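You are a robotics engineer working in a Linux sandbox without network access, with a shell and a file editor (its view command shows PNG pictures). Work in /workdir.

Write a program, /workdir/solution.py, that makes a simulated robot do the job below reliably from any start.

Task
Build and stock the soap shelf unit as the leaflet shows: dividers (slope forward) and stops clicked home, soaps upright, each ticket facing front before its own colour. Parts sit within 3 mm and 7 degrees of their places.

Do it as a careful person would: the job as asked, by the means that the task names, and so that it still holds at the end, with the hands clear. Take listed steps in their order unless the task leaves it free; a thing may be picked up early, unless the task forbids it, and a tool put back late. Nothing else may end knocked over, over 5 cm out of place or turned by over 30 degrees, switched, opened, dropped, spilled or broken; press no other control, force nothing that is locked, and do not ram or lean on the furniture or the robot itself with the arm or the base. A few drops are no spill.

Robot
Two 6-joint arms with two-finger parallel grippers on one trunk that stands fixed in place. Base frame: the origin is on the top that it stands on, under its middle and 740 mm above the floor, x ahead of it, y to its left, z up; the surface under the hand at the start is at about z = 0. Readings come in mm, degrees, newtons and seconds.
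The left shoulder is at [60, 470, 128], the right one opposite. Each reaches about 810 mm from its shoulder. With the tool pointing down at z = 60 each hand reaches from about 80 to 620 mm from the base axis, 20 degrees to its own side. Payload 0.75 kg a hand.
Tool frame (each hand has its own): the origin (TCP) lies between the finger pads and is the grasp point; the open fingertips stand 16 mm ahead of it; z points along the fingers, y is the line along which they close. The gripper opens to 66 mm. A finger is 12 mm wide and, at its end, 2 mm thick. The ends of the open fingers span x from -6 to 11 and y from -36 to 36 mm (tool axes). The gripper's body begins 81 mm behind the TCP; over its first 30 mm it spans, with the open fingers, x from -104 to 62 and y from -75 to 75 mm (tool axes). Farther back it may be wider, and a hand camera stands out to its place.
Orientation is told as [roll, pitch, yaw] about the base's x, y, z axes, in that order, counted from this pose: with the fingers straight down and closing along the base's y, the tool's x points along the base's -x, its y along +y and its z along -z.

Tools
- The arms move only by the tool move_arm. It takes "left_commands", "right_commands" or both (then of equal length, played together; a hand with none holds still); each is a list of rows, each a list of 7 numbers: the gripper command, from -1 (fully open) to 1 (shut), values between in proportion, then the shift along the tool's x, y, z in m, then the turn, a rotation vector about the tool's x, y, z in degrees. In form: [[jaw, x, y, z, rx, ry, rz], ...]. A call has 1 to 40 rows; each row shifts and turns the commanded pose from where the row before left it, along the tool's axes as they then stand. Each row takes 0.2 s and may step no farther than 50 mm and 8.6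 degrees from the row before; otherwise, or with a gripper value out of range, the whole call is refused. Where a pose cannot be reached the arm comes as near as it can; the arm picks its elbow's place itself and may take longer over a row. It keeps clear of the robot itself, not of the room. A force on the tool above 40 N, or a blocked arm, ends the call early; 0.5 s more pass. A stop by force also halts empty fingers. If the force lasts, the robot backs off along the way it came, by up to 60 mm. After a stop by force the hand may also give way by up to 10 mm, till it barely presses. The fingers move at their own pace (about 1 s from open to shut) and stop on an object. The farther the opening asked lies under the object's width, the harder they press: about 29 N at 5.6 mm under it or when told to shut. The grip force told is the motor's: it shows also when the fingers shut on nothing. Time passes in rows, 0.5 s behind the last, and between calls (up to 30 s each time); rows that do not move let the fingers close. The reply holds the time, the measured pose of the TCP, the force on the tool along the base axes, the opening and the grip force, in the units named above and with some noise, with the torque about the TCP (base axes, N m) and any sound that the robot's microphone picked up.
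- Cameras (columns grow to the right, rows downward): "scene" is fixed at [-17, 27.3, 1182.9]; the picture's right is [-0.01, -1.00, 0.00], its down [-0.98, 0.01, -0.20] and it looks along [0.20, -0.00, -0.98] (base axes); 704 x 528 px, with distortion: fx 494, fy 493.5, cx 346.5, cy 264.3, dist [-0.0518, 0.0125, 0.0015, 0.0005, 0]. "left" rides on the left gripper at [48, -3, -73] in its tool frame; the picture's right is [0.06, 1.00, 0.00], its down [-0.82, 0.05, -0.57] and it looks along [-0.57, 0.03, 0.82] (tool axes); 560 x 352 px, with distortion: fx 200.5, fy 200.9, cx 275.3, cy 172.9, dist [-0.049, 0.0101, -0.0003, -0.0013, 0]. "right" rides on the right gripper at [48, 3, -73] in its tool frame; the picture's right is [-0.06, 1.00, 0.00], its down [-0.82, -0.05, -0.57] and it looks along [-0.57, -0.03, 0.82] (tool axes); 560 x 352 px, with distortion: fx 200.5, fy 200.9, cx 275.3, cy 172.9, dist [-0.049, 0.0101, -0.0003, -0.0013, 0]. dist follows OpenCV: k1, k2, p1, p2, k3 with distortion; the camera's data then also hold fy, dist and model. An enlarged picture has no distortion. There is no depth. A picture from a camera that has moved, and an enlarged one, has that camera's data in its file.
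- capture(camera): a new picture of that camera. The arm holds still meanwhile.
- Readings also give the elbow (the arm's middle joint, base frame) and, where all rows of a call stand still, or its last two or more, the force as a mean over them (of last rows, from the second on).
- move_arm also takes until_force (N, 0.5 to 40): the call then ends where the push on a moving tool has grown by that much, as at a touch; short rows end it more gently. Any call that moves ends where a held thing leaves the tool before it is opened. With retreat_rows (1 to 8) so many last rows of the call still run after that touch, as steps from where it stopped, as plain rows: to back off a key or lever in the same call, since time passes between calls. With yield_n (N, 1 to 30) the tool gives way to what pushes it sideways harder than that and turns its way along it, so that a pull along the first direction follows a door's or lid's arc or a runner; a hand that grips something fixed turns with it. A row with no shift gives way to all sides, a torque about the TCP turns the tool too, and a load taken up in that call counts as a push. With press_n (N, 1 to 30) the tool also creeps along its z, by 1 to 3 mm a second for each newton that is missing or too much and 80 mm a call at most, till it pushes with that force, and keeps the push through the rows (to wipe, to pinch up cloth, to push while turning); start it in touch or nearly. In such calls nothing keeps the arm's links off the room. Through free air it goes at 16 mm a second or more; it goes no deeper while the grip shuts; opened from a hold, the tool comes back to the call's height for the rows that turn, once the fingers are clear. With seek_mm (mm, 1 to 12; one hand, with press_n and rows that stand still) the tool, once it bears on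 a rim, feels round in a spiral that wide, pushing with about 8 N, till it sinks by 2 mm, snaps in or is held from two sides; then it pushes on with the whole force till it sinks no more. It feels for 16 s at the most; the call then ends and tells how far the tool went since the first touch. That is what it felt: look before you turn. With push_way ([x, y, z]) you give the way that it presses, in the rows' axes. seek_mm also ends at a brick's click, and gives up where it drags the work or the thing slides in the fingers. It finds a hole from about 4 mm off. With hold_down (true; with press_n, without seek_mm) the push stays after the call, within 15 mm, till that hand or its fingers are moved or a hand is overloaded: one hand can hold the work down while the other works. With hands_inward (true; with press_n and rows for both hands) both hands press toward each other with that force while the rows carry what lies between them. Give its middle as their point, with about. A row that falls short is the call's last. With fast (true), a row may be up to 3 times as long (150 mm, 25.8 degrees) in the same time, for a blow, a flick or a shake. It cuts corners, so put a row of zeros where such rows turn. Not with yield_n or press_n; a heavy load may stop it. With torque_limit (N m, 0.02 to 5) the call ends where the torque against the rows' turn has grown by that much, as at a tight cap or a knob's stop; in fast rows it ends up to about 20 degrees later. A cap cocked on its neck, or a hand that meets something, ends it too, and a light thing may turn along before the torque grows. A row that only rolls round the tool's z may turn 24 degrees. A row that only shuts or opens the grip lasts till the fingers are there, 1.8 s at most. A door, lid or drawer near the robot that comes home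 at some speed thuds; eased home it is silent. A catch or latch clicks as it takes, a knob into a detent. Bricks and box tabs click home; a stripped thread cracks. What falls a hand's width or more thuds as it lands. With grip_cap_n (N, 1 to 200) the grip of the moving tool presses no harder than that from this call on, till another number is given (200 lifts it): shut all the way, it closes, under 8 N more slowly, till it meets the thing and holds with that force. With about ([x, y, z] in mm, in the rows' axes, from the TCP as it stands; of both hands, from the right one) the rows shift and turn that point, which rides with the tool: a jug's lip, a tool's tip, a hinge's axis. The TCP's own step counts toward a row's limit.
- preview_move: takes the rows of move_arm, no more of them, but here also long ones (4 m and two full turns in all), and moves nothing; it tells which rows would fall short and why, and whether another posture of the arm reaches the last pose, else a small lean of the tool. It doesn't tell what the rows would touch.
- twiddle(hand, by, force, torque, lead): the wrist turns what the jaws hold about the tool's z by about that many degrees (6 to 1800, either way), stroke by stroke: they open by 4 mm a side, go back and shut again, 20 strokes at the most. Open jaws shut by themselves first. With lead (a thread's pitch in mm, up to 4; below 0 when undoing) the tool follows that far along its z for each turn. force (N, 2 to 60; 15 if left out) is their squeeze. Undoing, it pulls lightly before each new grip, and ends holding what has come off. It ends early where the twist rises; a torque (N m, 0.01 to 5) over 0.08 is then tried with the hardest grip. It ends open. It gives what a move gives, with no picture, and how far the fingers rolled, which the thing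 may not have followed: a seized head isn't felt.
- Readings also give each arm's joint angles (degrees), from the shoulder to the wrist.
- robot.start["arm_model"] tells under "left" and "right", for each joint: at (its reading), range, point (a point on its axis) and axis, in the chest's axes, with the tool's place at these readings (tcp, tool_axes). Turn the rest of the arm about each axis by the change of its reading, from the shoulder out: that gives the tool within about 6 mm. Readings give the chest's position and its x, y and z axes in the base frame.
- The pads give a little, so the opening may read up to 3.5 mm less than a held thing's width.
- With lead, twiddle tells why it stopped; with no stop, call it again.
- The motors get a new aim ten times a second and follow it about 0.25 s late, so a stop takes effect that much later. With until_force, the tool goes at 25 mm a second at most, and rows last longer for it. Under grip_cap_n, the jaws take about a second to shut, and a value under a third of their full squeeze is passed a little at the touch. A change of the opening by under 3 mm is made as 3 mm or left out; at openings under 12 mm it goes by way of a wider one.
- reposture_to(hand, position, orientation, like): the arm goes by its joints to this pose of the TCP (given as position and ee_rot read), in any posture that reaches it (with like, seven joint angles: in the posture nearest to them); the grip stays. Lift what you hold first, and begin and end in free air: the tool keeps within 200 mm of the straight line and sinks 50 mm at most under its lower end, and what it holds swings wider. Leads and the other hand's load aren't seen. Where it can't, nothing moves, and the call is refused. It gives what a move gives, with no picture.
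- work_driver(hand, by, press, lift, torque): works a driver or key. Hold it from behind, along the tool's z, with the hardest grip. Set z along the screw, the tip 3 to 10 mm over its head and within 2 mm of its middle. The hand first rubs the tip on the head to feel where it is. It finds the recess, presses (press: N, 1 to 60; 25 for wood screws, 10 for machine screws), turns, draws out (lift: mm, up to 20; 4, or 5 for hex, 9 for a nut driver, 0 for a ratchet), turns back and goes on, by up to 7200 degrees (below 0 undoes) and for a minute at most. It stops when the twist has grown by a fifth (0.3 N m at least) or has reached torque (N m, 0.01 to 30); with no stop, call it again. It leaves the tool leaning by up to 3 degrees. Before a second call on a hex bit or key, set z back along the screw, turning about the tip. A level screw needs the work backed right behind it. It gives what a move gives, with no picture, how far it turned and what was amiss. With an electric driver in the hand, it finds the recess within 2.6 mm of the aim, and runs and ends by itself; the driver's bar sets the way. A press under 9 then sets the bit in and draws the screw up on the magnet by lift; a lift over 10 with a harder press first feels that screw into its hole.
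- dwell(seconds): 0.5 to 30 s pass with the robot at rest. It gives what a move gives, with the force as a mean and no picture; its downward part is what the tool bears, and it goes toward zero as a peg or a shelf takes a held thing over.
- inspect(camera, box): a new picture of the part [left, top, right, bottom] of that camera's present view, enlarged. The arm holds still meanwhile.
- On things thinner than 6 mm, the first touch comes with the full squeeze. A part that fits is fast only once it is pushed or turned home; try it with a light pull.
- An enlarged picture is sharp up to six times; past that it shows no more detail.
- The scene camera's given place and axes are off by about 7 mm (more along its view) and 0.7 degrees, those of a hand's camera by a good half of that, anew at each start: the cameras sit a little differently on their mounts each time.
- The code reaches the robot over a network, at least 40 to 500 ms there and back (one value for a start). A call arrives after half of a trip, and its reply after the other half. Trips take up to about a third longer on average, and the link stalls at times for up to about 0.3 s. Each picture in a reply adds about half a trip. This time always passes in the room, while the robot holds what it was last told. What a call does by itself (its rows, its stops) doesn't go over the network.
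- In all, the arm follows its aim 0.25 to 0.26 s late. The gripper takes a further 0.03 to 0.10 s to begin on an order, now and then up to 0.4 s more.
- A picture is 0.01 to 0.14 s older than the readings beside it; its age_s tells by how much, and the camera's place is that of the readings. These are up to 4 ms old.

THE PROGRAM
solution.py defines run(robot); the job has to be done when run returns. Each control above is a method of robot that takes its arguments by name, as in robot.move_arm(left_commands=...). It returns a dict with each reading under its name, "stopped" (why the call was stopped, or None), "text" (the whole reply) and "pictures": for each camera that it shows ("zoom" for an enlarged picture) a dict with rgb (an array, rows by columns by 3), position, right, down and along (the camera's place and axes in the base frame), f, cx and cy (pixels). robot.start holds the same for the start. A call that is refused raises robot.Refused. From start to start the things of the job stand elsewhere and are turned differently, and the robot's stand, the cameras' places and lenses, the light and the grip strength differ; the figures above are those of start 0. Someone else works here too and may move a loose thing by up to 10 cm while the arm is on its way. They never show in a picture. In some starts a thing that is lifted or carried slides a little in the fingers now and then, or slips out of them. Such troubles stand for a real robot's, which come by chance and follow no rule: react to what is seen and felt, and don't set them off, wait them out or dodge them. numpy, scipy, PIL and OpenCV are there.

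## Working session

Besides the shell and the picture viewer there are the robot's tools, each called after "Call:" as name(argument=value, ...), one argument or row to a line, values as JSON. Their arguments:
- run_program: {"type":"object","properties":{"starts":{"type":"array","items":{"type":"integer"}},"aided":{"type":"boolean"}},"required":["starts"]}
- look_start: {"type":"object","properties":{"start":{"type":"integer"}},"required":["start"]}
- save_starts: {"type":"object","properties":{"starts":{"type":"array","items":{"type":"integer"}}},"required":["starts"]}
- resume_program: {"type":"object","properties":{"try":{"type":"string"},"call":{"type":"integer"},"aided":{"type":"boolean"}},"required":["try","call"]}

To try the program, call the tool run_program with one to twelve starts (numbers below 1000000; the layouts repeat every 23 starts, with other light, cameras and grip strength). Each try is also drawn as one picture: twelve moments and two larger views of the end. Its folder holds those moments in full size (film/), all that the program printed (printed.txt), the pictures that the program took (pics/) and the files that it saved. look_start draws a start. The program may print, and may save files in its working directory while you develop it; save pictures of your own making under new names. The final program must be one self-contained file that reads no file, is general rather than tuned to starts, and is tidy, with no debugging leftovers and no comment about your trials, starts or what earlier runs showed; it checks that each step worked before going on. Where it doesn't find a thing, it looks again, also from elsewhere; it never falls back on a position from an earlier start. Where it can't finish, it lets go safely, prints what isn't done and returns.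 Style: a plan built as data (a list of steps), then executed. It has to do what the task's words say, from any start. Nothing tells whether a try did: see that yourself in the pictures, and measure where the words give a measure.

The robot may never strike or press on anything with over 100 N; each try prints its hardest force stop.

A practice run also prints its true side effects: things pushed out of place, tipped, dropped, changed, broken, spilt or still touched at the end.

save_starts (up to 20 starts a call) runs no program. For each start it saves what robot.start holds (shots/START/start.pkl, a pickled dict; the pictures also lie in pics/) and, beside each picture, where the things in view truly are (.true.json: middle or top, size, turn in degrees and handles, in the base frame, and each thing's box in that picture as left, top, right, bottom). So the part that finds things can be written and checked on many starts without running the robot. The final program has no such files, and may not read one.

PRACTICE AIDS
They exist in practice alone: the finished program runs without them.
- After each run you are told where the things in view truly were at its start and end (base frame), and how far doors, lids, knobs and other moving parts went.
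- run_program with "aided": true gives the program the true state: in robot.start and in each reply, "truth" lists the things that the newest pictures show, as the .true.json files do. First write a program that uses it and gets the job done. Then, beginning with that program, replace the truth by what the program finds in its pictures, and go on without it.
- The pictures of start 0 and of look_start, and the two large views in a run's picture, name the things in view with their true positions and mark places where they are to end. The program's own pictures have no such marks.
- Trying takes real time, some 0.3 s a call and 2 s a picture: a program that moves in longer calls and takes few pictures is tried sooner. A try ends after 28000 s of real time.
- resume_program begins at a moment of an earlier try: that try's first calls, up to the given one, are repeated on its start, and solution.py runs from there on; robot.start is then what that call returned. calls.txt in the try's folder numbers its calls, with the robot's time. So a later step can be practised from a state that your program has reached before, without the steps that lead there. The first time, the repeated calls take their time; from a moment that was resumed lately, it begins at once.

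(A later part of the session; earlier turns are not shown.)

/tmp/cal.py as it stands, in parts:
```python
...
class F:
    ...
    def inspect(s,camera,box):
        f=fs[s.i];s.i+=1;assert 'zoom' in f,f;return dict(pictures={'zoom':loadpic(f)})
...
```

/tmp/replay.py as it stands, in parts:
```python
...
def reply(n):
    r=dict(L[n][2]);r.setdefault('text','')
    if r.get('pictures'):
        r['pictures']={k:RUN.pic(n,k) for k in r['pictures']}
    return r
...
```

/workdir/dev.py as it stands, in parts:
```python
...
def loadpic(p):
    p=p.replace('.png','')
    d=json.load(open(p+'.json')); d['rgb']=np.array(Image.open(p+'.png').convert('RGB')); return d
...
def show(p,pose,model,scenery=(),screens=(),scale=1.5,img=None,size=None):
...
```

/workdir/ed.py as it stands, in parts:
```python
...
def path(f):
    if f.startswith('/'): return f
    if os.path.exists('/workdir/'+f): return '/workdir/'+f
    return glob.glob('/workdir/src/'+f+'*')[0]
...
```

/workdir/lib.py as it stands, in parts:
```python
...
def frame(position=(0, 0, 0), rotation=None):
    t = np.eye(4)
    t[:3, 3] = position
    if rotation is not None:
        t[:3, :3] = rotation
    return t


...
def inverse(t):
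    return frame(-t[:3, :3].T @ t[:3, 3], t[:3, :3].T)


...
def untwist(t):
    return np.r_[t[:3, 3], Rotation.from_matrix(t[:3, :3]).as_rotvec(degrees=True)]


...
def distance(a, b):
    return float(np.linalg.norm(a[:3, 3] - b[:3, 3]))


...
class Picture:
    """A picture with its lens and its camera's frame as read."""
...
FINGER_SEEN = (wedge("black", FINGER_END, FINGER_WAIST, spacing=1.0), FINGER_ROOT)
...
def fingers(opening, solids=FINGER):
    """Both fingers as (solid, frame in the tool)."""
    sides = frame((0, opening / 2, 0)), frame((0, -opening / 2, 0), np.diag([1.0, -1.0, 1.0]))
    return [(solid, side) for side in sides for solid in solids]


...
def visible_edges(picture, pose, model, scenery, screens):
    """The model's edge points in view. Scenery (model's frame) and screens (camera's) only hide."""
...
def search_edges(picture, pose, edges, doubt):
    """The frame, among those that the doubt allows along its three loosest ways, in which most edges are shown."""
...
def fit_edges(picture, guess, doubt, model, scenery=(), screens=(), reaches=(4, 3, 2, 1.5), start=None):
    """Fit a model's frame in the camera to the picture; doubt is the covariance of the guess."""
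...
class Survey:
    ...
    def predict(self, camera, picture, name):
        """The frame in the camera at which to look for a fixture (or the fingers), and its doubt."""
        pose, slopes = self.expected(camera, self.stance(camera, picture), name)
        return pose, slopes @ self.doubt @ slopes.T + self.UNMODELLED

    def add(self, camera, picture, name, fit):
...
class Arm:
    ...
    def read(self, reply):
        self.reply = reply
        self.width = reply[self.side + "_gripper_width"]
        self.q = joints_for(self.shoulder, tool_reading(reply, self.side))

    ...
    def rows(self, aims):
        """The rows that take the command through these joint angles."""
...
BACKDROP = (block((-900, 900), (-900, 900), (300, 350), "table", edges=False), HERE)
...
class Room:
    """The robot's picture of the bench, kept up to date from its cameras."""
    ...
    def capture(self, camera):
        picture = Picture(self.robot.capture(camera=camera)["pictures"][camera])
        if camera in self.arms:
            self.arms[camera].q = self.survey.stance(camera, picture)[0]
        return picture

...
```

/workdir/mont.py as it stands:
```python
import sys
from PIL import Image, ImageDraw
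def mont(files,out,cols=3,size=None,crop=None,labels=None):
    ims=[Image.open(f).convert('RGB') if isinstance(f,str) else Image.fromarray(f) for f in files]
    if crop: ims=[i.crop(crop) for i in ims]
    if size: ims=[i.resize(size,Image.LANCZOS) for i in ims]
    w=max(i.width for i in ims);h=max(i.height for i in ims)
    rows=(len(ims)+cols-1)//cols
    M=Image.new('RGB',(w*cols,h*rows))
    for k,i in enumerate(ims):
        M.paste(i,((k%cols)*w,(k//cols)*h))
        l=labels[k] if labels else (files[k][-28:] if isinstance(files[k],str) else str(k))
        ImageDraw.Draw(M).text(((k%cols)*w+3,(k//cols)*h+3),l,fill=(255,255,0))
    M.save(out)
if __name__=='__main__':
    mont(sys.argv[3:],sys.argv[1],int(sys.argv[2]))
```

```bash
cd /workdir; cp /tmp/solution_final2.py solution.py; grep -v "  fit\|  go\|soaps\|travel" runs/043_start128/log.txt | sed -n 3,200p | cut -c1-170 | head -70; cat runs/043_start128/calls.txt | sed -n 112,132p | tr '\n' ' '
```

```text
  26    55   part soap [-1.3  1.1 -1.4  0.1  0.1 -2.9] 350 0.92 0.89 
  26    55   part soap [ 0.9 -0.3  9.4  0.   0.   0. ] 42 0.12 0.10 
  26    55   part soap [-1.2  1.3 17.4  0.   7.  -0.1] 178 0.39 0.41 
  27    55   part soap [-0.1  0.8 -2.2 -0.1  0.2  0.8] 397 0.98 0.95 
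  27    55   part soap [ -1.8 -14.2 -25.   -9.8   0.    0. ] 132 0.09 0.08 
  27    55   part soap [ 4.7  1.8 18.4  0.1 -9.7  0.1] 165 0.35 0.35 
  28    55   part soap [ 0.1  2.  -0.3  0.1  0.  -2. ] 383 0.99 0.99 
  28    55   part soap [ -3.   -5.9 -18.8  -4.7   0.    0. ] 85 0.23 0.21 
  28    55   part soap [-2.7  3.1 18.3  0.1  8.2 -0.1] 183 0.39 0.41 
  29    55   part soap [ 1.3  2.2  1.3  0.1  0.1 -1.4] 365 0.98 0.95 
  29    55   part soap [ 0.9  0.5 17.7 11.1  0.   0. ] 121 0.15 0.12 
  29    55   part soap [ 0.9  2.6 20.7  0.1 -1.5 -0.1] 180 0.40 0.41 
  30    55   part soap [-0.8  1.6 -0.6 -0.1  0.1  0.9] 356 0.98 0.98 
  30    55   part soap [0.6 8.1 9.  5.2 0.  0. ] 83 0.22 0.20 
  30    55   part soap [ 4.8 -0.3 13.5  0.  -1.6  0.1] 97 0.19 0.27 
  31    55   part soap [-0.1  0.4 -0.4 -0.1  0.1 -3.6] 366 1.00 0.99 
  31    55   part soap [  1.3  -6.   15.1 -12.8   0.    0. ] 32 0.07 0.08 
  31    55   part soap [-2.8 -1.2 21.1  0.  -0.7  0. ] 45 0.10 0.09 
  31    55 STEP divider 1 from the right
  32    55 HOP left rack [130.   0.] -> base [ 9.1 96. ] 4/22/-0 yaw -90 7.52
  36    72   settle 0 [-0.3  0.  -0.8  0.  -0.2  0.1] -> [-0.3  0.  -0.8  0.  -0.2  0.1]
  38    74   settle 0 [ 0.  -0.1 -1.2  0.  -0.2 -0.1] -> [ 0.  -0.1 -1.2  0.  -0.2 -0.1]
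  41    78   jaw 0 3.00 33.20 [-0.1 -0.2 -0.1  0.  -0.1  0. ]
  42    80   held [ 0.  -0.2 -0.2  0.   0.   0. ]
  46    89   settle 0 [ 0.8  1.1  0.1  0.3  0.1 -0.3] -> [ 0.8  1.1  0.1  0.3  0.1 -0.3]
  48    91   height 1.42 -> 1.78
  49    92   seat True (0, 0) 3.28
  50    94   jaw 13 12.90 0.00 [-0.5 -1.1  0.   0.3 -0.2  0. ]
  51    96   put [0. 0. 0. 0. 0. 0.]
  52    96 HOP right base [ 9.1 96. ] -> base [  9.1 -96. ] 4/22/-0 yaw -90 0.34
  57   113   settle 0 [ 0.2 -0.8 -0.1  0.   0.   0. ] -> [ 0.2 -0.8 -0.1  0.   0.   0. ]
  59   116   settle 0 [ 0.6 -0.1 -0.7 -0.1  0.1 -0.4] -> [ 0.6 -0.1 -0.7 -0.1  0.1 -0.4]
  62   120   jaw 0 3.00 32.70 [ 0.1  0.5 -0.1 -0.2  0.1  0. ]
  63   122   held [ 0.  -0.8 -0.6  0.   0.   0. ]
  67   129   settle 0 [-0.8 -1.1  0.9 -0.1  0.   0.2] -> [-0.8 -1.1  0.9 -0.1  0.   0.2]
  69   132   push 5 [ 0.6 -0.3  2.8  0.3  0.3  0.2] [1.7 3.1 6.2]
  70   132   height 0.13 -> 0.76
  71   134   push 12 [ 0.1 -0.1  0.8  0.1  0.1  0.1] [ 0.1  1.8 13.2]
  72   135   push 18 [0.1 0.  0.1 0.  0.  0. ] [ 1.3  2.9 18.2]
  73   137   push 24 [ 0.  -0.1  0.1  0.   0.   0. ] [-1.7 -0.4 23.3]
  74   138   !! None snap []
  74   138   push 29 [0.2 0.3 1.1 0.  0.1 0.1] [-2.9  0.7 26.5]
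  75   139   seat True (0, 0) -1.70
  76   140   jaw 13 12.90 0.00 [ 0.1 -0.3 -0.2  0.1  0.  -0.1]
  77   142   put [0. 0. 0. 0. 0. 0.]
  77   142 STEP END divider 1 from the right
  77   142 STEP divider 2 from the right
  78   142 HOP left rack [166.   0.] -> base [ 9.1 96. ] 4/22/-0 yaw -90 7.53
  83   156   settle 0 [-0.7  0.7  0.5  0.1 -0.1 -0.1] -> [-0.7  0.7  0.5  0.1 -0.1 -0.1]
  85   159   settle 0 [-0.6 -0.3 -0.2  0.   0.1 -0.1] -> [-0.6 -0.3 -0.2  0.   0.1 -0.1]
  88   163   jaw 0 3.00 33.00 [-0.1  0.1 -0.4  0.   0.   0. ]
  89   165   held [ 0.  -0.3 -0.2  0.   0.   0. ]
  93   173   settle 0 [-0.2  0.  -0.4  0.1 -0.1  0.1] -> [-0.2  0.  -0.4  0.1 -0.1  0.1]
  95   177   push 5 [ 0.5  0.8  2.4 -0.1  0.1  0.1] [-5.9 12.   3.8]
  96   177   height 1.30 -> 1.20
  97   179   seat True (0, 0) 1.49
  98   180   jaw 13 12.90 0.00 [-0.3  0.2  1.5  0.  -0.1  0. ]
  99   182   put [0. 0. 0. 0. 0. 0.]
 100   182 HOP right base [ 9.1 96. ] -> base [  9.1 -32. ] 4/22/-0 yaw -90 0.28
 105   198   settle 0 [-0.7  0.8  1.1  0.3  0.   0. ] -> [-0.7  0.8  1.1  0.3  0.   0. ]
 108   203   settle 1 [-1.6 -0.6 -0.5  0.  -0.3  0.1] -> [ 0.7  0.5  0.6  0.3 -0.9  0.2]
 111   206   jaw 0 3.00 33.10 [ 0.2  1.1  0.2 -0.4  0.   0. ]
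 112   208   held [ 0.  -1.7  0.6 -1.   0.   0. ]
 116   215   settle 0 [-0.5 -0.1  0.  -0.2  0.2 -0.1] -> [-0.5 -0.1  0.  -0.2  0.2 -0.1]
 118   219   push 5 [ 0.1 -0.4  1.   0.1  0.   0. ] [-1.9 -1.  10.3]
 119   219   height 0.85 -> 0.46
 120   220   push 12 [ 0.  -0.4  0.1  0.1  0.   0. ] [-2.4 -0.6 15.7]
 121   222   !! None snap []
 121   222   push 18 [0.6 0.4 1.1 0.  0.1 0. ] [ 3.7  5.3 27.3]
 122   223   seat True (0, 0) -1.00
112 208.0 s move_arm 113 212.8 s move_arm 114 213.0 s capture 115 215.1 s move_arm 116 215.4 s capture 117 217.5 s move_arm 118 218.7 s move_arm 119 219.0 s capture 120 220.5 s move_arm 121 221.7 s move_arm 122 222.7 s move_arm 123 224.1 s move_arm 124 226.3 s move_arm 125 226.6 s capture 126 233.0 s move_arm 127 238.2 s move_arm 128 238.5 s capture 129 240.2 s move_arm 130 240.6 s capture 131 242.0 s move_arm 132 244.0 s move_arm 
```

```bash
cd /workdir; cat > solution.py <<'E'
def run(robot):
    r = robot.start
    print({k: r.get(k) for k in ("time", "stopped", "heard", "right_position", "right_ee_rot", "right_ft_force", "right_ft_torque", "right_gripper_width")})
    p = robot.capture(camera="scene")
    robot.inspect(camera="scene", box=[300, 200, 520, 365])
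E
```

```text
(no output)
```

Call:
resume_program(
  try="041_start128",
  call=127,
)

```text
start 128: the program ran to its end; ended at 228 s after 2 calls; force stops 1, the hardest at 45 N; side effects: soaps divider1 is still touched; picture: runs/044_start128/film.png
truly, at the start (base frame, mm): green price ticket middle [230.0, 127.0, 23.0], turned -84.0 degrees; green soap carton middle [407.0, -386.0, 42.0], turned -163.0 degrees; green soap carton middle [416.0, -159.0, 42.0], turned -49.0 degrees; pink price ticket middle [236.0, 64.0, 23.0], turned -84.0 degrees; pink soap carton middle [168.0, -265.0, 42.0], turned -171.0 degrees; pink soap carton middle [420.0, -34.0, 42.0], turned -142.0 degrees; orange price ticket middle [223.0, 191.0, 23.0], turned -84.0 degrees; orange soap carton middle [300.0, -266.0, 42.0], turned -84.0 degrees; orange soap carton middle [262.0, -416.0, 42.0], turned 111.0 degrees; divider middle [359.0, 141.0, 35.0], turned -174.0 degrees; divider middle [395.0, 144.0, 35.0], turned -174.0 degrees; divider middle [431.0, 148.0, 35.0], turned -174.0 degrees; divider middle [467.0, 152.0, 35.0], turned -174.0 degrees; front stop middle [263.0, 195.0, 23.0], turned -84.0 degrees; back stop middle [310.0, 200.0, 36.0], turned -84.0 degrees; front stop middle [270.0, 131.0, 23.0], turned -84.0 degrees
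truly, at the end (base frame, mm): green price ticket middle [229.0, 127.0, 23.0], turned -84.0 degrees; green soap carton middle [407.0, -386.0, 42.0], turned -163.0 degrees; green soap carton middle [416.0, -159.0, 42.0], turned -49.0 degrees; pink price ticket middle [236.0, 64.0, 23.0], turned -84.0 degrees; pink soap carton middle [168.0, -265.0, 42.0], turned -171.0 degrees; pink soap carton middle [420.0, -34.0, 42.0], turned -142.0 degrees; orange price ticket middle [223.0, 191.0, 23.0], turned -84.0 degrees; orange soap carton middle [300.0, -266.0, 42.0], turned -84.0 degrees; orange soap carton middle [262.0, -416.0, 42.0], turned 111.0 degrees; divider middle [292.0, -196.0, 38.0], turned -90.0 degrees; divider middle [292.0, -132.0, 38.0], turned -90.0 degrees; divider middle [430.0, 148.0, 35.0], turned -174.0 degrees; divider middle [466.0, 152.0, 35.0], turned -174.0 degrees; front stop middle [262.0, 195.0, 23.0], turned -84.0 degrees; back stop middle [309.0, 200.0, 36.0], turned -84.0 degrees; front stop middle [269.0, 131.0, 23.0], turned -84.0 degrees
{'time': 227.1, 'stopped': 'stopped in row 2 (right hand): the force on the tool passed its limit at 45 N (the readings are from after the stop); the commanded pose is now the measured one', 'heard': None, 'right_position': [296.4, -139.7, 59.8], 'right_ee_rot': [0.1, 4.1, -0.5], 'right_ft_force': [-2.9, -2.5, -3.0], 'right_ft_torque': [0.31, -0.09, -0.01], 'right_gripper_width': 3.0}
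```

Call:
resume_program(
  try="041_start128",
  call=126,
)

```text
start 128: the program ran to its end; ended at 227 s after 2 calls; force stops 0; side effects: soaps divider1 is still touched; picture: runs/045_start128/film.png
truly, at the start (base frame, mm): green price ticket middle [230.0, 127.0, 23.0], turned -84.0 degrees; green soap carton middle [407.0, -386.0, 42.0], turned -163.0 degrees; green soap carton middle [416.0, -159.0, 42.0], turned -49.0 degrees; pink price ticket middle [236.0, 64.0, 23.0], turned -84.0 degrees; pink soap carton middle [168.0, -265.0, 42.0], turned -171.0 degrees; pink soap carton middle [420.0, -34.0, 42.0], turned -142.0 degrees; orange price ticket middle [223.0, 191.0, 23.0], turned -84.0 degrees; orange soap carton middle [300.0, -266.0, 42.0], turned -84.0 degrees; orange soap carton middle [262.0, -416.0, 42.0], turned 111.0 degrees; divider middle [359.0, 141.0, 35.0], turned -174.0 degrees; divider middle [395.0, 144.0, 35.0], turned -174.0 degrees; divider middle [431.0, 148.0, 35.0], turned -174.0 degrees; divider middle [467.0, 152.0, 35.0], turned -174.0 degrees; front stop middle [263.0, 195.0, 23.0], turned -84.0 degrees; back stop middle [310.0, 200.0, 36.0], turned -84.0 degrees; front stop middle [270.0, 131.0, 23.0], turned -84.0 degrees
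truly, at the end (base frame, mm): green price ticket middle [229.0, 127.0, 23.0], turned -84.0 degrees; green soap carton middle [407.0, -386.0, 42.0], turned -163.0 degrees; green soap carton middle [416.0, -159.0, 42.0], turned -49.0 degrees; pink price ticket middle [236.0, 64.0, 23.0], turned -84.0 degrees; pink soap carton middle [168.0, -265.0, 42.0], turned -171.0 degrees; pink soap carton middle [420.0, -34.0, 42.0], turned -142.0 degrees; orange price ticket middle [223.0, 191.0, 23.0], turned -84.0 degrees; orange soap carton middle [300.0, -266.0, 42.0], turned -84.0 degrees; orange soap carton middle [262.0, -416.0, 42.0], turned 111.0 degrees; divider middle [292.0, -196.0, 38.0], turned -90.0 degrees; divider middle [292.0, -132.0, 38.0], turned -90.0 degrees; divider middle [430.0, 148.0, 35.0], turned -174.0 degrees; divider middle [466.0, 152.0, 35.0], turned -174.0 degrees; front stop middle [262.0, 195.0, 23.0], turned -84.0 degrees; back stop middle [309.0, 200.0, 36.0], turned -84.0 degrees; front stop middle [269.0, 131.0, 23.0], turned -84.0 degrees
{'time': 226.0, 'stopped': None, 'heard': None, 'right_position': [296.7, -139.9, 60.0], 'right_ee_rot': [0.1, 4.1, -0.5], 'right_ft_force': [3.4, 5.9, 35.5], 'right_ft_torque': [-0.16, 0.01, 0.12], 'right_gripper_width': 3.0}
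```

```bash
cd /workdir; python3 - <<'E'
import pickle,glob,collections
C=collections.Counter()
for f in sorted(glob.glob('runs/0[23]*/log.pkl')):
    L=pickle.load(open(f,'rb'))
    for i,e in enumerate(L):
        r=e[2]
        if r.get('heard') or r.get('stopped'):
            C[e[0],str(r.get('heard')),str(r.get('stopped'))[-90:-20] if r.get('stopped') else None]+=1
            if e[0]!='move_arm' : print(f,i,e[0],r.get('heard'))
for k,v in C.most_common(25): print(v,k)
E
```

```text
863 ('move_arm', 'snap', None)
19 ('move_arm', 'None', 'at 40 N (the readings are from after the stop); the commanded pose is ')
6 ('move_arm', 'None', 'w 6 (right hand): the held thing left the tool; the commanded pose is ')
2 ('move_arm', 'None', 'w 7 (right hand): the held thing left the tool; the commanded pose is ')
2 ('move_arm', 'None', 'w 1 (right hand): the held thing left the tool; the commanded pose is ')
2 ('move_arm', 'None', 'ank and bears again, or is held from two sides; the commanded pose is ')
1 ('move_arm', 'thud', None)
1 ('move_arm', 'pop', 'at 43 N (the readings are from after the stop); the commanded pose is ')
1 ('move_arm', 'pop', 'ank and bears again, or is held from two sides; the commanded pose is ')
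1 ('move_arm', 'None', 'ow 5 (left hand): the held thing left the tool; the commanded pose is ')
1 ('move_arm', 'pop', None)
1 ('move_arm', 'snap', 'at 40 N (the readings are from after the stop); the commanded pose is ')
1 ('move_arm', 'thud', ' 21 (right hand): the held thing left the tool; the commanded pose is ')
1 ('move_arm', 'None', 'w 8 (right hand): the held thing left the tool; the commanded pose is ')
```

Call:
resume_program(
  try="041_start128",
  call=122,
)

```text
start 128: the program ran to its end; ended at 222 s after 2 calls; force stops 0; side effects: soaps divider1 is still touched; picture: runs/046_start128/film.png
truly, at the start (base frame, mm): green price ticket middle [230.0, 127.0, 23.0], turned -84.0 degrees; green soap carton middle [407.0, -386.0, 42.0], turned -163.0 degrees; green soap carton middle [416.0, -159.0, 42.0], turned -49.0 degrees; pink price ticket middle [236.0, 64.0, 23.0], turned -84.0 degrees; pink soap carton middle [168.0, -265.0, 42.0], turned -171.0 degrees; pink soap carton middle [420.0, -34.0, 42.0], turned -142.0 degrees; orange price ticket middle [223.0, 191.0, 23.0], turned -84.0 degrees; orange soap carton middle [300.0, -266.0, 42.0], turned -84.0 degrees; orange soap carton middle [262.0, -416.0, 42.0], turned 111.0 degrees; divider middle [359.0, 141.0, 35.0], turned -174.0 degrees; divider middle [395.0, 144.0, 35.0], turned -174.0 degrees; divider middle [431.0, 148.0, 35.0], turned -174.0 degrees; divider middle [467.0, 152.0, 35.0], turned -174.0 degrees; front stop middle [263.0, 195.0, 23.0], turned -84.0 degrees; back stop middle [310.0, 200.0, 36.0], turned -84.0 degrees; front stop middle [270.0, 131.0, 23.0], turned -84.0 degrees
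truly, at the end (base frame, mm): green price ticket middle [229.0, 127.0, 23.0], turned -84.0 degrees; green soap carton middle [407.0, -386.0, 42.0], turned -163.0 degrees; green soap carton middle [416.0, -159.0, 42.0], turned -49.0 degrees; pink price ticket middle [236.0, 64.0, 23.0], turned -84.0 degrees; pink soap carton middle [168.0, -265.0, 42.0], turned -171.0 degrees; pink soap carton middle [420.0, -34.0, 42.0], turned -142.0 degrees; orange price ticket middle [223.0, 191.0, 23.0], turned -84.0 degrees; orange soap carton middle [300.0, -266.0, 42.0], turned -84.0 degrees; orange soap carton middle [262.0, -416.0, 42.0], turned 111.0 degrees; divider middle [292.0, -196.0, 38.0], turned -90.0 degrees; divider middle [292.0, -132.0, 38.0], turned -90.0 degrees; divider middle [430.0, 148.0, 35.0], turned -174.0 degrees; divider middle [466.0, 152.0, 35.0], turned -174.0 degrees; front stop middle [262.0, 195.0, 23.0], turned -84.0 degrees; back stop middle [309.0, 200.0, 36.0], turned -84.0 degrees; front stop middle [269.0, 131.0, 23.0], turned -84.0 degrees
{'time': 220.9, 'stopped': None, 'heard': 'snap', 'right_position': [296.6, -139.9, 60.5], 'right_ee_rot': [0.1, 4.2, -0.5], 'right_ft_force': [3.0, 3.3, 9.3], 'right_ft_torque': [-0.21, -0.15, 0.05], 'right_gripper_width': 3.0}
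```

Call:
resume_program(
  try="041_start128",
  call=124,
)

```text
start 128: the program ran to its end; ended at 225 s after 2 calls; force stops 0; side effects: soaps divider1 is still touched; picture: runs/047_start128/film.png
truly, at the start (base frame, mm): green price ticket middle [230.0, 127.0, 23.0], turned -84.0 degrees; green soap carton middle [407.0, -386.0, 42.0], turned -163.0 degrees; green soap carton middle [416.0, -159.0, 42.0], turned -49.0 degrees; pink price ticket middle [236.0, 64.0, 23.0], turned -84.0 degrees; pink soap carton middle [168.0, -265.0, 42.0], turned -171.0 degrees; pink soap carton middle [420.0, -34.0, 42.0], turned -142.0 degrees; orange price ticket middle [223.0, 191.0, 23.0], turned -84.0 degrees; orange soap carton middle [300.0, -266.0, 42.0], turned -84.0 degrees; orange soap carton middle [262.0, -416.0, 42.0], turned 111.0 degrees; divider middle [359.0, 141.0, 35.0], turned -174.0 degrees; divider middle [395.0, 144.0, 35.0], turned -174.0 degrees; divider middle [431.0, 148.0, 35.0], turned -174.0 degrees; divider middle [467.0, 152.0, 35.0], turned -174.0 degrees; front stop middle [263.0, 195.0, 23.0], turned -84.0 degrees; back stop middle [310.0, 200.0, 36.0], turned -84.0 degrees; front stop middle [270.0, 131.0, 23.0], turned -84.0 degrees
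truly, at the end (base frame, mm): green price ticket middle [229.0, 127.0, 23.0], turned -84.0 degrees; green soap carton middle [407.0, -386.0, 42.0], turned -163.0 degrees; green soap carton middle [416.0, -159.0, 42.0], turned -49.0 degrees; pink price ticket middle [236.0, 64.0, 23.0], turned -84.0 degrees; pink soap carton middle [168.0, -265.0, 42.0], turned -171.0 degrees; pink soap carton middle [420.0, -34.0, 42.0], turned -142.0 degrees; orange price ticket middle [223.0, 191.0, 23.0], turned -84.0 degrees; orange soap carton middle [300.0, -266.0, 42.0], turned -84.0 degrees; orange soap carton middle [262.0, -416.0, 42.0], turned 111.0 degrees; divider middle [292.0, -196.0, 38.0], turned -90.0 degrees; divider middle [292.0, -132.0, 38.0], turned -90.0 degrees; divider middle [430.0, 148.0, 35.0], turned -174.0 degrees; divider middle [466.0, 152.0, 35.0], turned -174.0 degrees; front stop middle [262.0, 195.0, 23.0], turned -84.0 degrees; back stop middle [309.0, 200.0, 36.0], turned -84.0 degrees; front stop middle [269.0, 131.0, 23.0], turned -84.0 degrees
{'time': 223.6, 'stopped': None, 'heard': None, 'right_position': [296.6, -139.8, 60.0], 'right_ee_rot': [0.1, 4.1, -0.5], 'right_ft_force': [1.3, 3.8, 25.1], 'right_ft_torque': [-0.14, 0.07, 0.07], 'right_gripper_width': 3.0}
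```

```bash
cd /workdir; cp /tmp/solution_final2.py solution.py
for f in runs/0[23]*/log.txt; do if grep -q "LOSE" $f; then echo "$f: $(grep -A12 'LOSE' $f | grep 'LOSE\|lies' | sed 's/soaps.*(\(.\{1,22\}lies[^)]*\)).*/\1/' | cut -c1-75 | tr -s ' ' | head -4 | tr '\n' '|') END: $(tail -1 $(dirname $f)/printed.txt | cut -c1-40)"; fi; done | cut -c6-330
```

```text
020_start4/log.txt:  4 763 LOSE Sorange right [ 169.2 -209.8 45.7]| END: 
021_start4/log.txt:  4 765 LOSE Sorange right [ 337.2 -331.3 19.9]| 12 771 'o', 332, -337, 'lies [[-1.0, 0.0, 0.0], [0.0, 0.0, 0.0]]'| 47 833 LOSE Sorange table [ 332.5 -337.1 13.5]| 54 838 'o', 332, -337, 'lies [[-1.0, 0.0, 0.0], [0.0, 0.0, 0.0]]'| END: 
022_start28/log.txt:  420 559 LOSE Sorange right [ 345.6 -380.6 88.1]| 475 641 LOSE Sgreen right [ 434.4 -116.7 83.4]| 637 881 LOSE Spink table [116.8 -11.1 0. ]| END: The unit is built and stocked.
022_start33/log.txt:  559 756 LOSE Sorange right [ 432.5 -217.4 101.4]| 744 1007 LOSE Spink right [125.7 -24.7 17.6]| END: The unit is built and stocked.
022_start35/log.txt:  645 981 LOSE Sgreen table [ 463.7 -209.7 0. ]| END: The unit is built and stocked.
023_start4/log.txt:  29 794 LOSE Sorange right [ 275.3 -108.8 63.3]| 38 800 'o', 179, -169, 'lies [[-1.0, 0.0, 0.0], [0.0, 0.0, 0.0]]'| 39 800 'o', 179, -169, 'lies [[-1.0, 0.0, 0.0], [0.0, 0.0, 0.0]]'| END: 
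024_start39/log.txt:  662 1153 LOSE Spink right [416. -35.8 19.6]| END: The unit is built and stocked.
024_start46/log.txt: 1996 2078 LOSE DIVIDER right [288.2 -46. 16.7]| END: Not done: divider 4 from the right, fron
024_start52/log.txt:  620 1026 LOSE Spink table [ 475.8 -262.4 0. ]| END: The unit is built and stocked.
026_start41/log.txt:  648 1038 LOSE Sgreen right [412.1 -42. 92.1]| 657 1046 'g', 434, 11, 'lies [[-1.0, 0.0, 0.0], [0.0, 0.0, 0.0]]'| 658 1046 'g', 434, 11, 'lies [[-1.0, 0.0, 0.0], [0.0, 0.0, 0.0]]'| 718 1157 LOSE Sgreen table [ 135. -180. 0.]| END: Not done: back pink soap.
026_start57/log.txt:  616 1068 LOSE Sorange table [160. -60. 0.]| 662 1162 LOSE Sorange table [108.9 13.7 0. ]| 663 1162 'o', 82, -30, 'lies [[-1.0, 0.0, 0.0], [0.0, 0.0, 0.0]]'| 673 1185 LOSE Sorange table [109. 13.8 0. ]| END: Not done: back orange soap, back green s
026_start62/log.txt:  274 526 LOSE FRONT_STOP left [164.9 1.1 7.2]| END: Not done: front stop of the green lane, 
029_start76/log.txt:  594 828 LOSE Sgreen right [ 345.4 -316.4 90.6]| END: The unit is built and stocked.
029_start77/log.txt:  652 982 LOSE Spink left [298. -45.6 60.3]| END: The unit is built and stocked.
031_start71/log.txt:  118 990 LOSE Sgreen table [ 333.2 -303.1 0. ]| 156 1064 LOSE Spink table [ 233.1 -345.2 0. ]| 157 1064 'p', 358, -241, 'lies [[-1.0, 0.0, 0.0], [0.0, 0.0, 0.0]]'| 222 1181 LOSE Sgreen table [ 177.9 -227.8 0. ]| END: []
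032_start82/log.txt:  651 961 LOSE Sorange table [ 313.9 -266.9 0. ]| END: The unit is built and stocked.
037_start91/log.txt:  464 779 LOSE Torange right [ 282.4 -391. 225.8]| END: Not done: orange ticket, front orange so
039_start112/log.txt:  610 1097 LOSE Sgreen right [428.4 -32.1 83.1]| END: The unit is built and stocked.
039_start115/log.txt:  622 922 LOSE Sgreen base [294.4 -84.2 18. ]| 640 956 LOSE Sgreen base [295.8 -81.7 19.2]| 657 992 LOSE Sgreen base [289. -82.9 19.1]| END: The unit is built and stocked.
039_start119/log.txt:  560 1011 LOSE Sorange right [ 188.5 -370.3 96.1]| 639 1149 LOSE Spink right [ 49.2 -214.6 119.3]| 648 1158 'p', -22, -304, 'lies [[0.0, 1.0, 0.0], [0.0, 0.0, 0.0]]'| 649 1158 'p', -22, -304, 'lies [[0.0, 1.0, 0.0], [0.0, 0.0, 0.0]]'| END: The unit is built and stocked.
```

```bash
cd /workdir; cat src/a_geometry.py | sed -n '/^# --.*arm/,$p' | head -70; sed -n '/^def soap/,/^FINGER_END/p' src/c_models.py | head -60; grep -n "^class Shape" -A22 src/c_models.py
```

```text
# ---------------------------------------------------------------- arm kinematics

UPPER_ARM = np.array([60.0, 0.0, 300.0])
FOREARM = 300.0
HAND = 200.0
JOINT_AXES = (2, 1, 1, 2, 1, 2)
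JOINT_LOW = np.array([-172.0, -100.0, 4.0, -172.0, -102.0, -172.0])
JOINT_HIGH = np.array([172.0, 68.0, 174.0, 172.0, 123.0, 172.0])


def chain(shoulder, q):
    """Tool frame, joint points and joint axes for the joint angles q."""
    links = (None, UPPER_ARM, (0, 0, FOREARM), None, (0, 0, HAND), None)
    rotation, point = np.eye(3), np.array(shoulder, float)
    points, axes = [], []
    for axis, angle, link in zip(JOINT_AXES, q, links):
        points.append(point)
        axes.append(rotation[:, axis])
        rotation = rotation @ turn(axis, angle)
        if link is not None:
            point = point + rotation @ link
    return frame(point, rotation), np.array(points), np.array(axes)


def joints_for(shoulder, tool):
    """Joint angles (elbow up, wrist unflipped) of a tool frame; out of reach, the elbow is straight."""
    wrist = tool[:3, 3] - HAND * tool[:3, 2] - shoulder
    upper, span = np.linalg.norm(UPPER_ARM), np.linalg.norm(wrist)
    bend = (span ** 2 - upper ** 2 - FOREARM ** 2) / (2 * upper * FOREARM)
    bend = math.acos(np.clip(bend, -1, 1))
    crook = math.atan2(UPPER_ARM[0], UPPER_ARM[2])
    lean = math.atan2(math.hypot(wrist[0], wrist[1]), wrist[2])
    lean -= math.atan2(FOREARM * math.sin(bend), upper + FOREARM * math.cos(bend))
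    q = np.degrees([math.atan2(wrist[1], wrist[0]), lean - crook, bend + crook])
    m = (turn(2, q[0]) @ turn(1, q[1] + q[2])).T @ tool[:3, :3]
    rest = (math.atan2(m[1, 2], m[0, 2]), math.acos(np.clip(m[2, 2], -1, 1)), math.atan2(m[2, 1], -m[2, 0]))
    return np.r_[q, np.degrees(rest)]
91:class Shape:
92-    """A part's body. Its frame lies in the middle of its foot: x across its faces, z up."""
93-    kind: str
94-    material: str
95-    solids: tuple
96-    thickness: float
97-    length: float
98-    height: float
99-
100-    @property
101-    def clicks(self):
102-        return self.kind not in ("ticket", "soap")
103-
104-    @property
105-    def middle(self):
106-        return np.array([0.0, 0.0, self.height / 2])
107-
108-
109-def plate_shape(kind, material, thickness, length, height, *extras):
110-    body = block((-thickness / 2, thickness / 2), (-length / 2, length / 2), (0, height), material)
111-    return Shape(kind, material, (body,) + extras, thickness, length, height)
112-
113-
```

```bash
cd /workdir; cat > /tmp/fing2.py <<'E'
import sys,glob,pickle,time
sys.path.insert(0,'/workdir')
import numpy as np, lib
from lib import *
from dev import *
seen=set();rows=[]
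for d in sorted(glob.glob('runs/0[234]*'),reverse=True):
  s=d.split('start')[1]
  if s in seen or not glob.glob(d+'/pics/000_left.json'): continue
  fs=sorted((f for f in glob.glob(d+'/pics/*.png') if '/000_' not in f),key=lambda f:int(f.split('/')[-1].split('_')[0]))
  if len(fs)<12 or 'scene' not in fs[0] or int(fs[0].split('/')[-1][:3])>9: continue
  try:
    if glob.glob(d+'/log.pkl'):
      st=dict(pickle.load(open(d+'/log.pkl','rb'))[0][2]);st['pictures']={k:dict(p,rgb=np.zeros((4,4,3),np.uint8)) for k,p in st['pictures'].items()}
    else: st=pickle.load(open('shots/%s/start.pkl'%s,'rb'))
  except Exception as e: continue
  seen.add(s)
  for side in ('right','left'):
    k=next((i for i,f in enumerate(fs) if side in f),None)
    if k is None or 'zoom' not in fs[k+1]: continue
    R=Room(type('F',(),dict(start=st)))
    p=Picture(loadpic(fs[k+1]));model=fingers(66.,FINGER_SEEN)
    guess,doubt=R.survey.predict(side,p,'fingers');re=(24,16,10,6,4,3,2,2)
    old=max([fit_edges(p,guess,doubt,model,[BACKDROP],[],re,guess@frame((x,y,0))) for x,y in ((0,0),(4,0),(-4,0),(0,4),(0,-4))],key=lambda f:f.seen)
    t=time.time()
    all_=[fit_edges(p,guess,doubt,model,[BACKDROP],[],re,guess@frame(v)) for v in itertools.product((-5,0,5),repeat=3)]
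    new=max(all_,key=lambda f:f.seen);n=sum(distance(f.pose,new.pose)<0.5 for f in all_)
    rows.append((s,side,round(old.share,2),round(new.share,2),n,round(distance(old.pose,new.pose),1),untwist(inverse(guess)@new.pose)[:3],round(time.time()-t,1)))
print(len(rows))
for r in sorted(rows,key=lambda r:min(r[2],r[3]))[:10]: print(r)
print('few');[print(r) for r in sorted(rows,key=lambda r:r[4])[:5]]
print('differ');[print(r) for r in rows if r[5]>0.4]
print(np.std([r[6] for r in rows],0),np.abs([r[6] for r in rows]).max(0))
E
python3 /tmp/fing2.py
```

```text
179
('81', 'left', np.float64(0.58), np.float64(0.94), 1, 3.3, array([ 6.59,  3.68, -6.75]), 0.6)
('130', 'right', np.float64(0.61), np.float64(1.0), 2, 12.0, array([ 6.83,  1.62, -8.59]), 0.6)
('121', 'right', np.float64(0.66), np.float64(0.66), 5, 0.0, array([-1.32,  5.43,  0.04]), 0.6)
('113', 'left', np.float64(0.67), np.float64(1.0), 4, 4.0, array([ 4.11, -0.96, -2.48]), 0.5)
('82', 'left', np.float64(0.67), np.float64(1.0), 1, 4.9, array([10.12,  0.14, -8.02]), 0.6)
('73', 'right', np.float64(0.71), np.float64(0.87), 1, 4.0, array([-4.01, -0.93, -1.89]), 0.6)
('69', 'left', np.float64(0.71), np.float64(0.98), 1, 2.4, array([ 0.27, -1.09,  1.75]), 0.6)
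('34', 'right', np.float64(0.71), np.float64(0.97), 6, 4.5, array([ 3.35, -6.77, -5.84]), 0.6)
('85', 'left', np.float64(0.78), np.float64(1.0), 4, 10.2, array([-9.19, -4.25,  5.91]), 0.6)
('51', 'right', np.float64(0.86), np.float64(0.96), 3, 8.5, array([-9.3 , -6.11,  1.44]), 0.5)
few
('119', 'left', np.float64(0.98), np.float64(0.98), 1, 0.0, array([ 3.31,  1.76, -2.09]), 0.6)
('82', 'left', np.float64(0.67), np.float64(1.0), 1, 4.9, array([10.12,  0.14, -8.02]), 0.6)
('81', 'left', np.float64(0.58), np.float64(0.94), 1, 3.3, array([ 6.59,  3.68, -6.75]), 0.6)
('73', 'right', np.float64(0.71), np.float64(0.87), 1, 4.0, array([-4.01, -0.93, -1.89]), 0.6)
('69', 'left', np.float64(0.71), np.float64(0.98), 1, 2.4, array([ 0.27, -1.09,  1.75]), 0.6)
differ
('130', 'right', np.float64(0.61), np.float64(1.0), 2, 12.0, array([ 6.83,  1.62, -8.59]), 0.6)
('113', 'left', np.float64(0.67), np.float64(1.0), 4, 4.0, array([ 4.11, -0.96, -2.48]), 0.5)
('85', 'left', np.float64(0.78), np.float64(1.0), 4, 10.2, array([-9.19, -4.25,  5.91]), 0.6)
('82', 'left', np.float64(0.67), np.float64(1.0), 1, 4.9, array([10.12,  0.14, -8.02]), 0.6)
('81', 'left', np.float64(0.58), np.float64(0.94), 1, 3.3, array([ 6.59,  3.68, -6.75]), 0.6)
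('73', 'right', np.float64(0.71), np.float64(0.87), 1, 4.0, array([-4.01, -0.93, -1.89]), 0.6)
('69', 'left', np.float64(0.71), np.float64(0.98), 1, 2.4, array([ 0.27, -1.09,  1.75]), 0.6)
('51', 'right', np.float64(0.86), np.float64(0.96), 3, 8.5, array([-9.3 , -6.11,  1.44]), 0.5)
('34', 'right', np.float64(0.71), np.float64(0.97), 6, 4.5, array([ 3.35, -6.77, -5.84]), 0.6)
[3.6  2.61 4.22] [10.12  6.77 10.5 ]
```

```bash
cd /workdir; python3 - <<'E'
s=open('/tmp/fing2.py').read()
a=s.index("    old=max(");b=s.index("print(len(rows))")
s=s[:a]+'''    ref=max([fit_edges(p,guess,doubt,model,[BACKDROP],[],re,guess@frame(v)) for v in itertools.product((-5,0,5),repeat=3)],key=lambda f:f.seen)
    def searched(v,k=1.0):
        g=guess@frame(v);st=search_edges(p,g,visible_edges(p,g,model,[BACKDROP],[]),doubt*k)
        return fit_edges(p,guess,doubt,model,[BACKDROP],[],(10,6,4,3,2,2),st)
    t=time.time()
    fits=[searched(v) for v in [(0,0,0)]+list(itertools.product((-4,4),repeat=3))]
    new=max(fits,key=lambda f:f.seen)
    rows.append((s,side,round(float(ref.share),2),round(float(new.share),2),[int(distance(f.pose,new.pose)<0.5) for f in fits],round(distance(ref.pose,new.pose),1),round(time.time()-t,1)))
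    if new.share<0.9: ims.append(show(p,new.pose,model,[BACKDROP],size=500))
print(len(rows),np.mean([r[4] for r in rows],0))
for r in sorted(rows,key=lambda r:r[3])[:5]: print(r)
print('few');[print(r) for r in sorted(rows,key=lambda r:sum(r[4]))[:5]]
print('differ');[print(r) for r in rows if r[5]>0.4]
mont(ims[:6],'/tmp/v.png',3)
'''
open('/tmp/fing3.py','w').write(s.replace("seen=set()","ims=[];seen=set()"))
E
python3 /tmp/fing3.py
```

```text
179 [0.97 0.81 0.83 0.72 0.79 0.84 0.73 0.87 0.71]
('122', 'right', 0.87, 0.87, [1, 1, 1, 0, 1, 0, 0, 0, 0], 0.0, 0.3)
('41', 'left', 0.87, 0.87, [0, 1, 0, 1, 0, 0, 0, 1, 0], 0.0, 0.3)
('117', 'left', 0.88, 0.88, [1, 1, 1, 1, 0, 1, 1, 1, 1], 0.0, 0.3)
('73', 'right', 0.87, 0.88, [1, 1, 1, 1, 1, 0, 0, 1, 0], 0.2, 0.3)
('54', 'right', 0.89, 0.89, [1, 1, 1, 1, 1, 0, 1, 1, 1], 0.0, 0.3)
few
('121', 'right', 0.66, 1.0, [0, 0, 0, 1, 0, 0, 0, 1, 0], 9.5, 0.3)
('82', 'left', 1.0, 1.0, [0, 0, 0, 0, 0, 1, 0, 1, 0], 0.0, 0.3)
('130', 'right', 1.0, 1.0, [1, 0, 0, 0, 0, 1, 0, 1, 0], 0.0, 0.3)
('111', 'left', 0.95, 0.95, [1, 0, 0, 0, 1, 0, 0, 0, 1], 0.0, 0.3)
('81', 'left', 0.94, 0.94, [1, 0, 0, 0, 0, 1, 0, 1, 0], 0.0, 0.3)
differ
('121', 'right', 0.66, 1.0, [0, 0, 0, 1, 0, 0, 0, 1, 0], 9.5, 0.3)
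```

View /tmp/v.png

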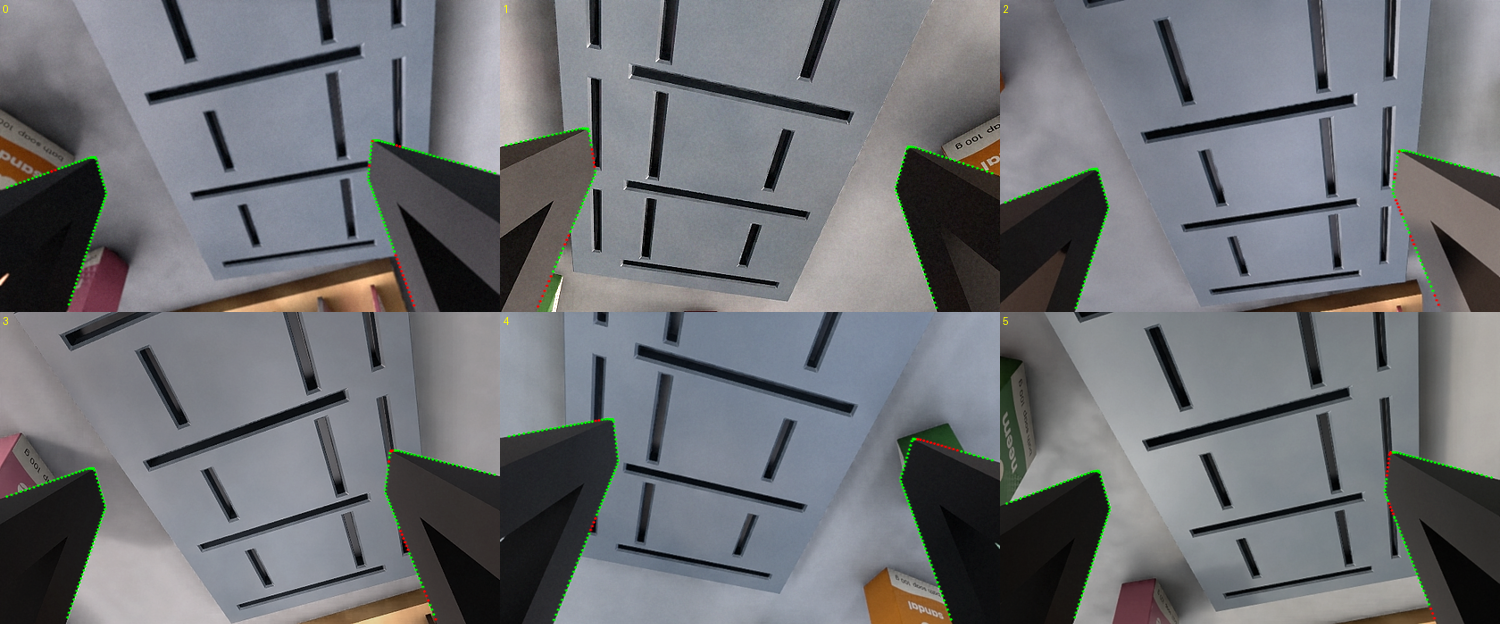

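```bash
cd /workdir; cat ed.py; grep -n "clicked\|robot\b" src/*.py | cut -c1-150; head -30 src/a_geometry.py; grep -n "^def \|^class " src/a_geometry.py src/c_models.py | cut -d: -f3- | tr '\n' ';'; grep -n "^TIP\|^TABLE\|^DECK" src/c_models.py; cat exp/go_on2.py
```

```text
import os,glob
def path(f):
    if f.startswith('/'): return f
    if os.path.exists('/workdir/'+f): return '/workdir/'+f
    return glob.glob('/workdir/src/'+f+'*')[0]
def sub(f,a,b,n=1):
    f=path(f)
    s=open(f).read(); assert a in s,(f,a); assert n==0 or s.count(a)==n,(f,a,s.count(a)); open(f,'w').write(s.replace(a,b))
def cut(f,a,b,new=''):
    """replace from the start of a up to the start of b"""
    f=path(f);s=open(f).read();assert s.count(a)==1,(f,a,s.count(a));i=s.index(a);j=s.index(b,i+len(a)) if b else len(s);open(f,'w').write(s[:i]+new+s[j:])
src/g_arm.py:34:    def __init__(self, robot, survey, side):
src/g_arm.py:35:        self.robot, self.survey, self.side = robot, survey, side
src/g_arm.py:39:        self.read(robot.start)
src/g_arm.py:43:        self.parked = self.aim_known = self.clicked = False
src/g_arm.py:121:        """Send the command through these joint angles; False if the robot cut the move short."""
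src/g_arm.py:125:                self.read(self.robot.move_arm(**{self.side + "_commands": rows[first:first + 40]}, **options))
src/g_arm.py:126:            except self.robot.Refused as refusal:
src/g_arm.py:130:            self.clicked = "snap" in heard or (self.clicked and "pop" not in heard)
src/g_arm.py:157:        """Shift of the point and turn, in the robot's axes, still wanting to a tool frame."""
src/g_arm.py:217:        with contextlib.suppress(self.robot.Refused):
src/g_arm.py:218:            self.read(self.robot.reposture_to(hand=self.side, position=tool[:3, 3].tolist(), orientation=angles))
src/h_room.py:51:    """The robot's picture of the bench, kept up to date from its cameras."""
src/h_room.py:53:    def __init__(self, robot):
src/h_room.py:54:        self.robot = robot
src/h_room.py:55:        self.survey = Survey(robot.start)
src/h_room.py:56:        self.arms = {side: Arm(robot, self.survey, side) for side in SIDES}
src/h_room.py:108:        picture = Picture(self.robot.capture(camera=camera)["pictures"][camera])
src/h_room.py:118:        return Picture(self.robot.inspect(camera=camera, box=[int(v) for v in (*low, *high)])["pictures"]["zoom"])
src/j_handling.py:184:        if not self.arm.clicked:
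src/j_handling.py:194:        if not arm.clicked:
src/j_handling.py:198:            if arm.clicked or self.height() < -4:
src/j_handling.py:202:        return arm.clicked or (entered and not click)
src/j_handling.py:221:        self.arm.clicked = False
src/j_handling.py:237:        """Stand the part in its place and let go. Unless it has clicked, see that it stays there."""
src/j_handling.py:241:        part.holder, part.pose, part.home, arm.load = self.place.holder, self.goal, arm.clicked or self.final, None
src/j_handling.py:248:        elif part.home and not arm.clicked:
src/k_job.py:59:    def __init__(self, robot):
src/k_job.py:60:        self.room = Room(robot)
src/k_job.py:72:        except (Trouble, self.room.robot.Refused, ValueError, cv2.error) as error:
src/k_job.py:232:def run(robot):
src/k_job.py:233:    job = Job(robot)
"""Builds and stocks the soap shelf unit.

PLAN lists the leaflet's steps as data and Job works through them. For each step the planner chooses a hand, a grip
and, where one hand does not reach both the part and its place, a halt in between. The arms are soft and their readings
are off, so every grip and every insertion is led by fitting the known shapes of the things to a hand camera's picture.
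"""
import collections
import contextlib
import functools
import itertools
import math
from dataclasses import dataclass, replace

import cv2
import numpy as np
from scipy.spatial import ConvexHull
from scipy.spatial.transform import Rotation


# ---------------------------------------------------------------- geometry (mm, degrees)

def turn(axis, degrees):
    """Rotation matrix about the coordinate axis 0, 1 or 2."""
    c, s = math.cos(math.radians(degrees)), math.sin(math.radians(degrees))
    i, j = (axis + 1) % 3, (axis + 2) % 3
    m = np.eye(3)
    m[i, i], m[i, j], m[j, i], m[j, j] = c, -s, s, c
    return m


def turn(axis, degrees):;def frame(position=(0, 0, 0), rotation=None):;def flat(x, y, yaw=0.0, z=0.0):;def inverse(t):;def apply(t, points):;def twist(six):;def untwist(t):;def shifted(t, offset):;def yaw_of(t):;def levelled(t):;def slid_on_level(old, new, point):;def distance(a, b):;def unit(v):;def between(a, b, share):;def chain(shoulder, q):;def joints_for(shoulder, tool):;def contrast_between(one, other):;class Solid:;def block(xs, ys, zs, material, **options):;class Shape:;def plate_shape(kind, material, thickness, length, height, *extras):;def wedge(material, *sections, **options):;def fingers(opening, solids=FINGER):;def hand(opening):;def swivelled(held, angle):;def placed(shape, pose):;def moved(t, bodies):;def gap(body, other):;class Obstacles:;def cast(rays, bodies):;125:TABLE = block((-3000, 3000), (-3000, 3000), (-50, 0), "table", edges=False)
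128:DECK = 18.0
152:TIP = 16.0
def body(job):
    try:
        job.work_through(PLAN[:10],job.AIMED)
    except Trouble as t: say('STOP',t)
    job.finish()
```

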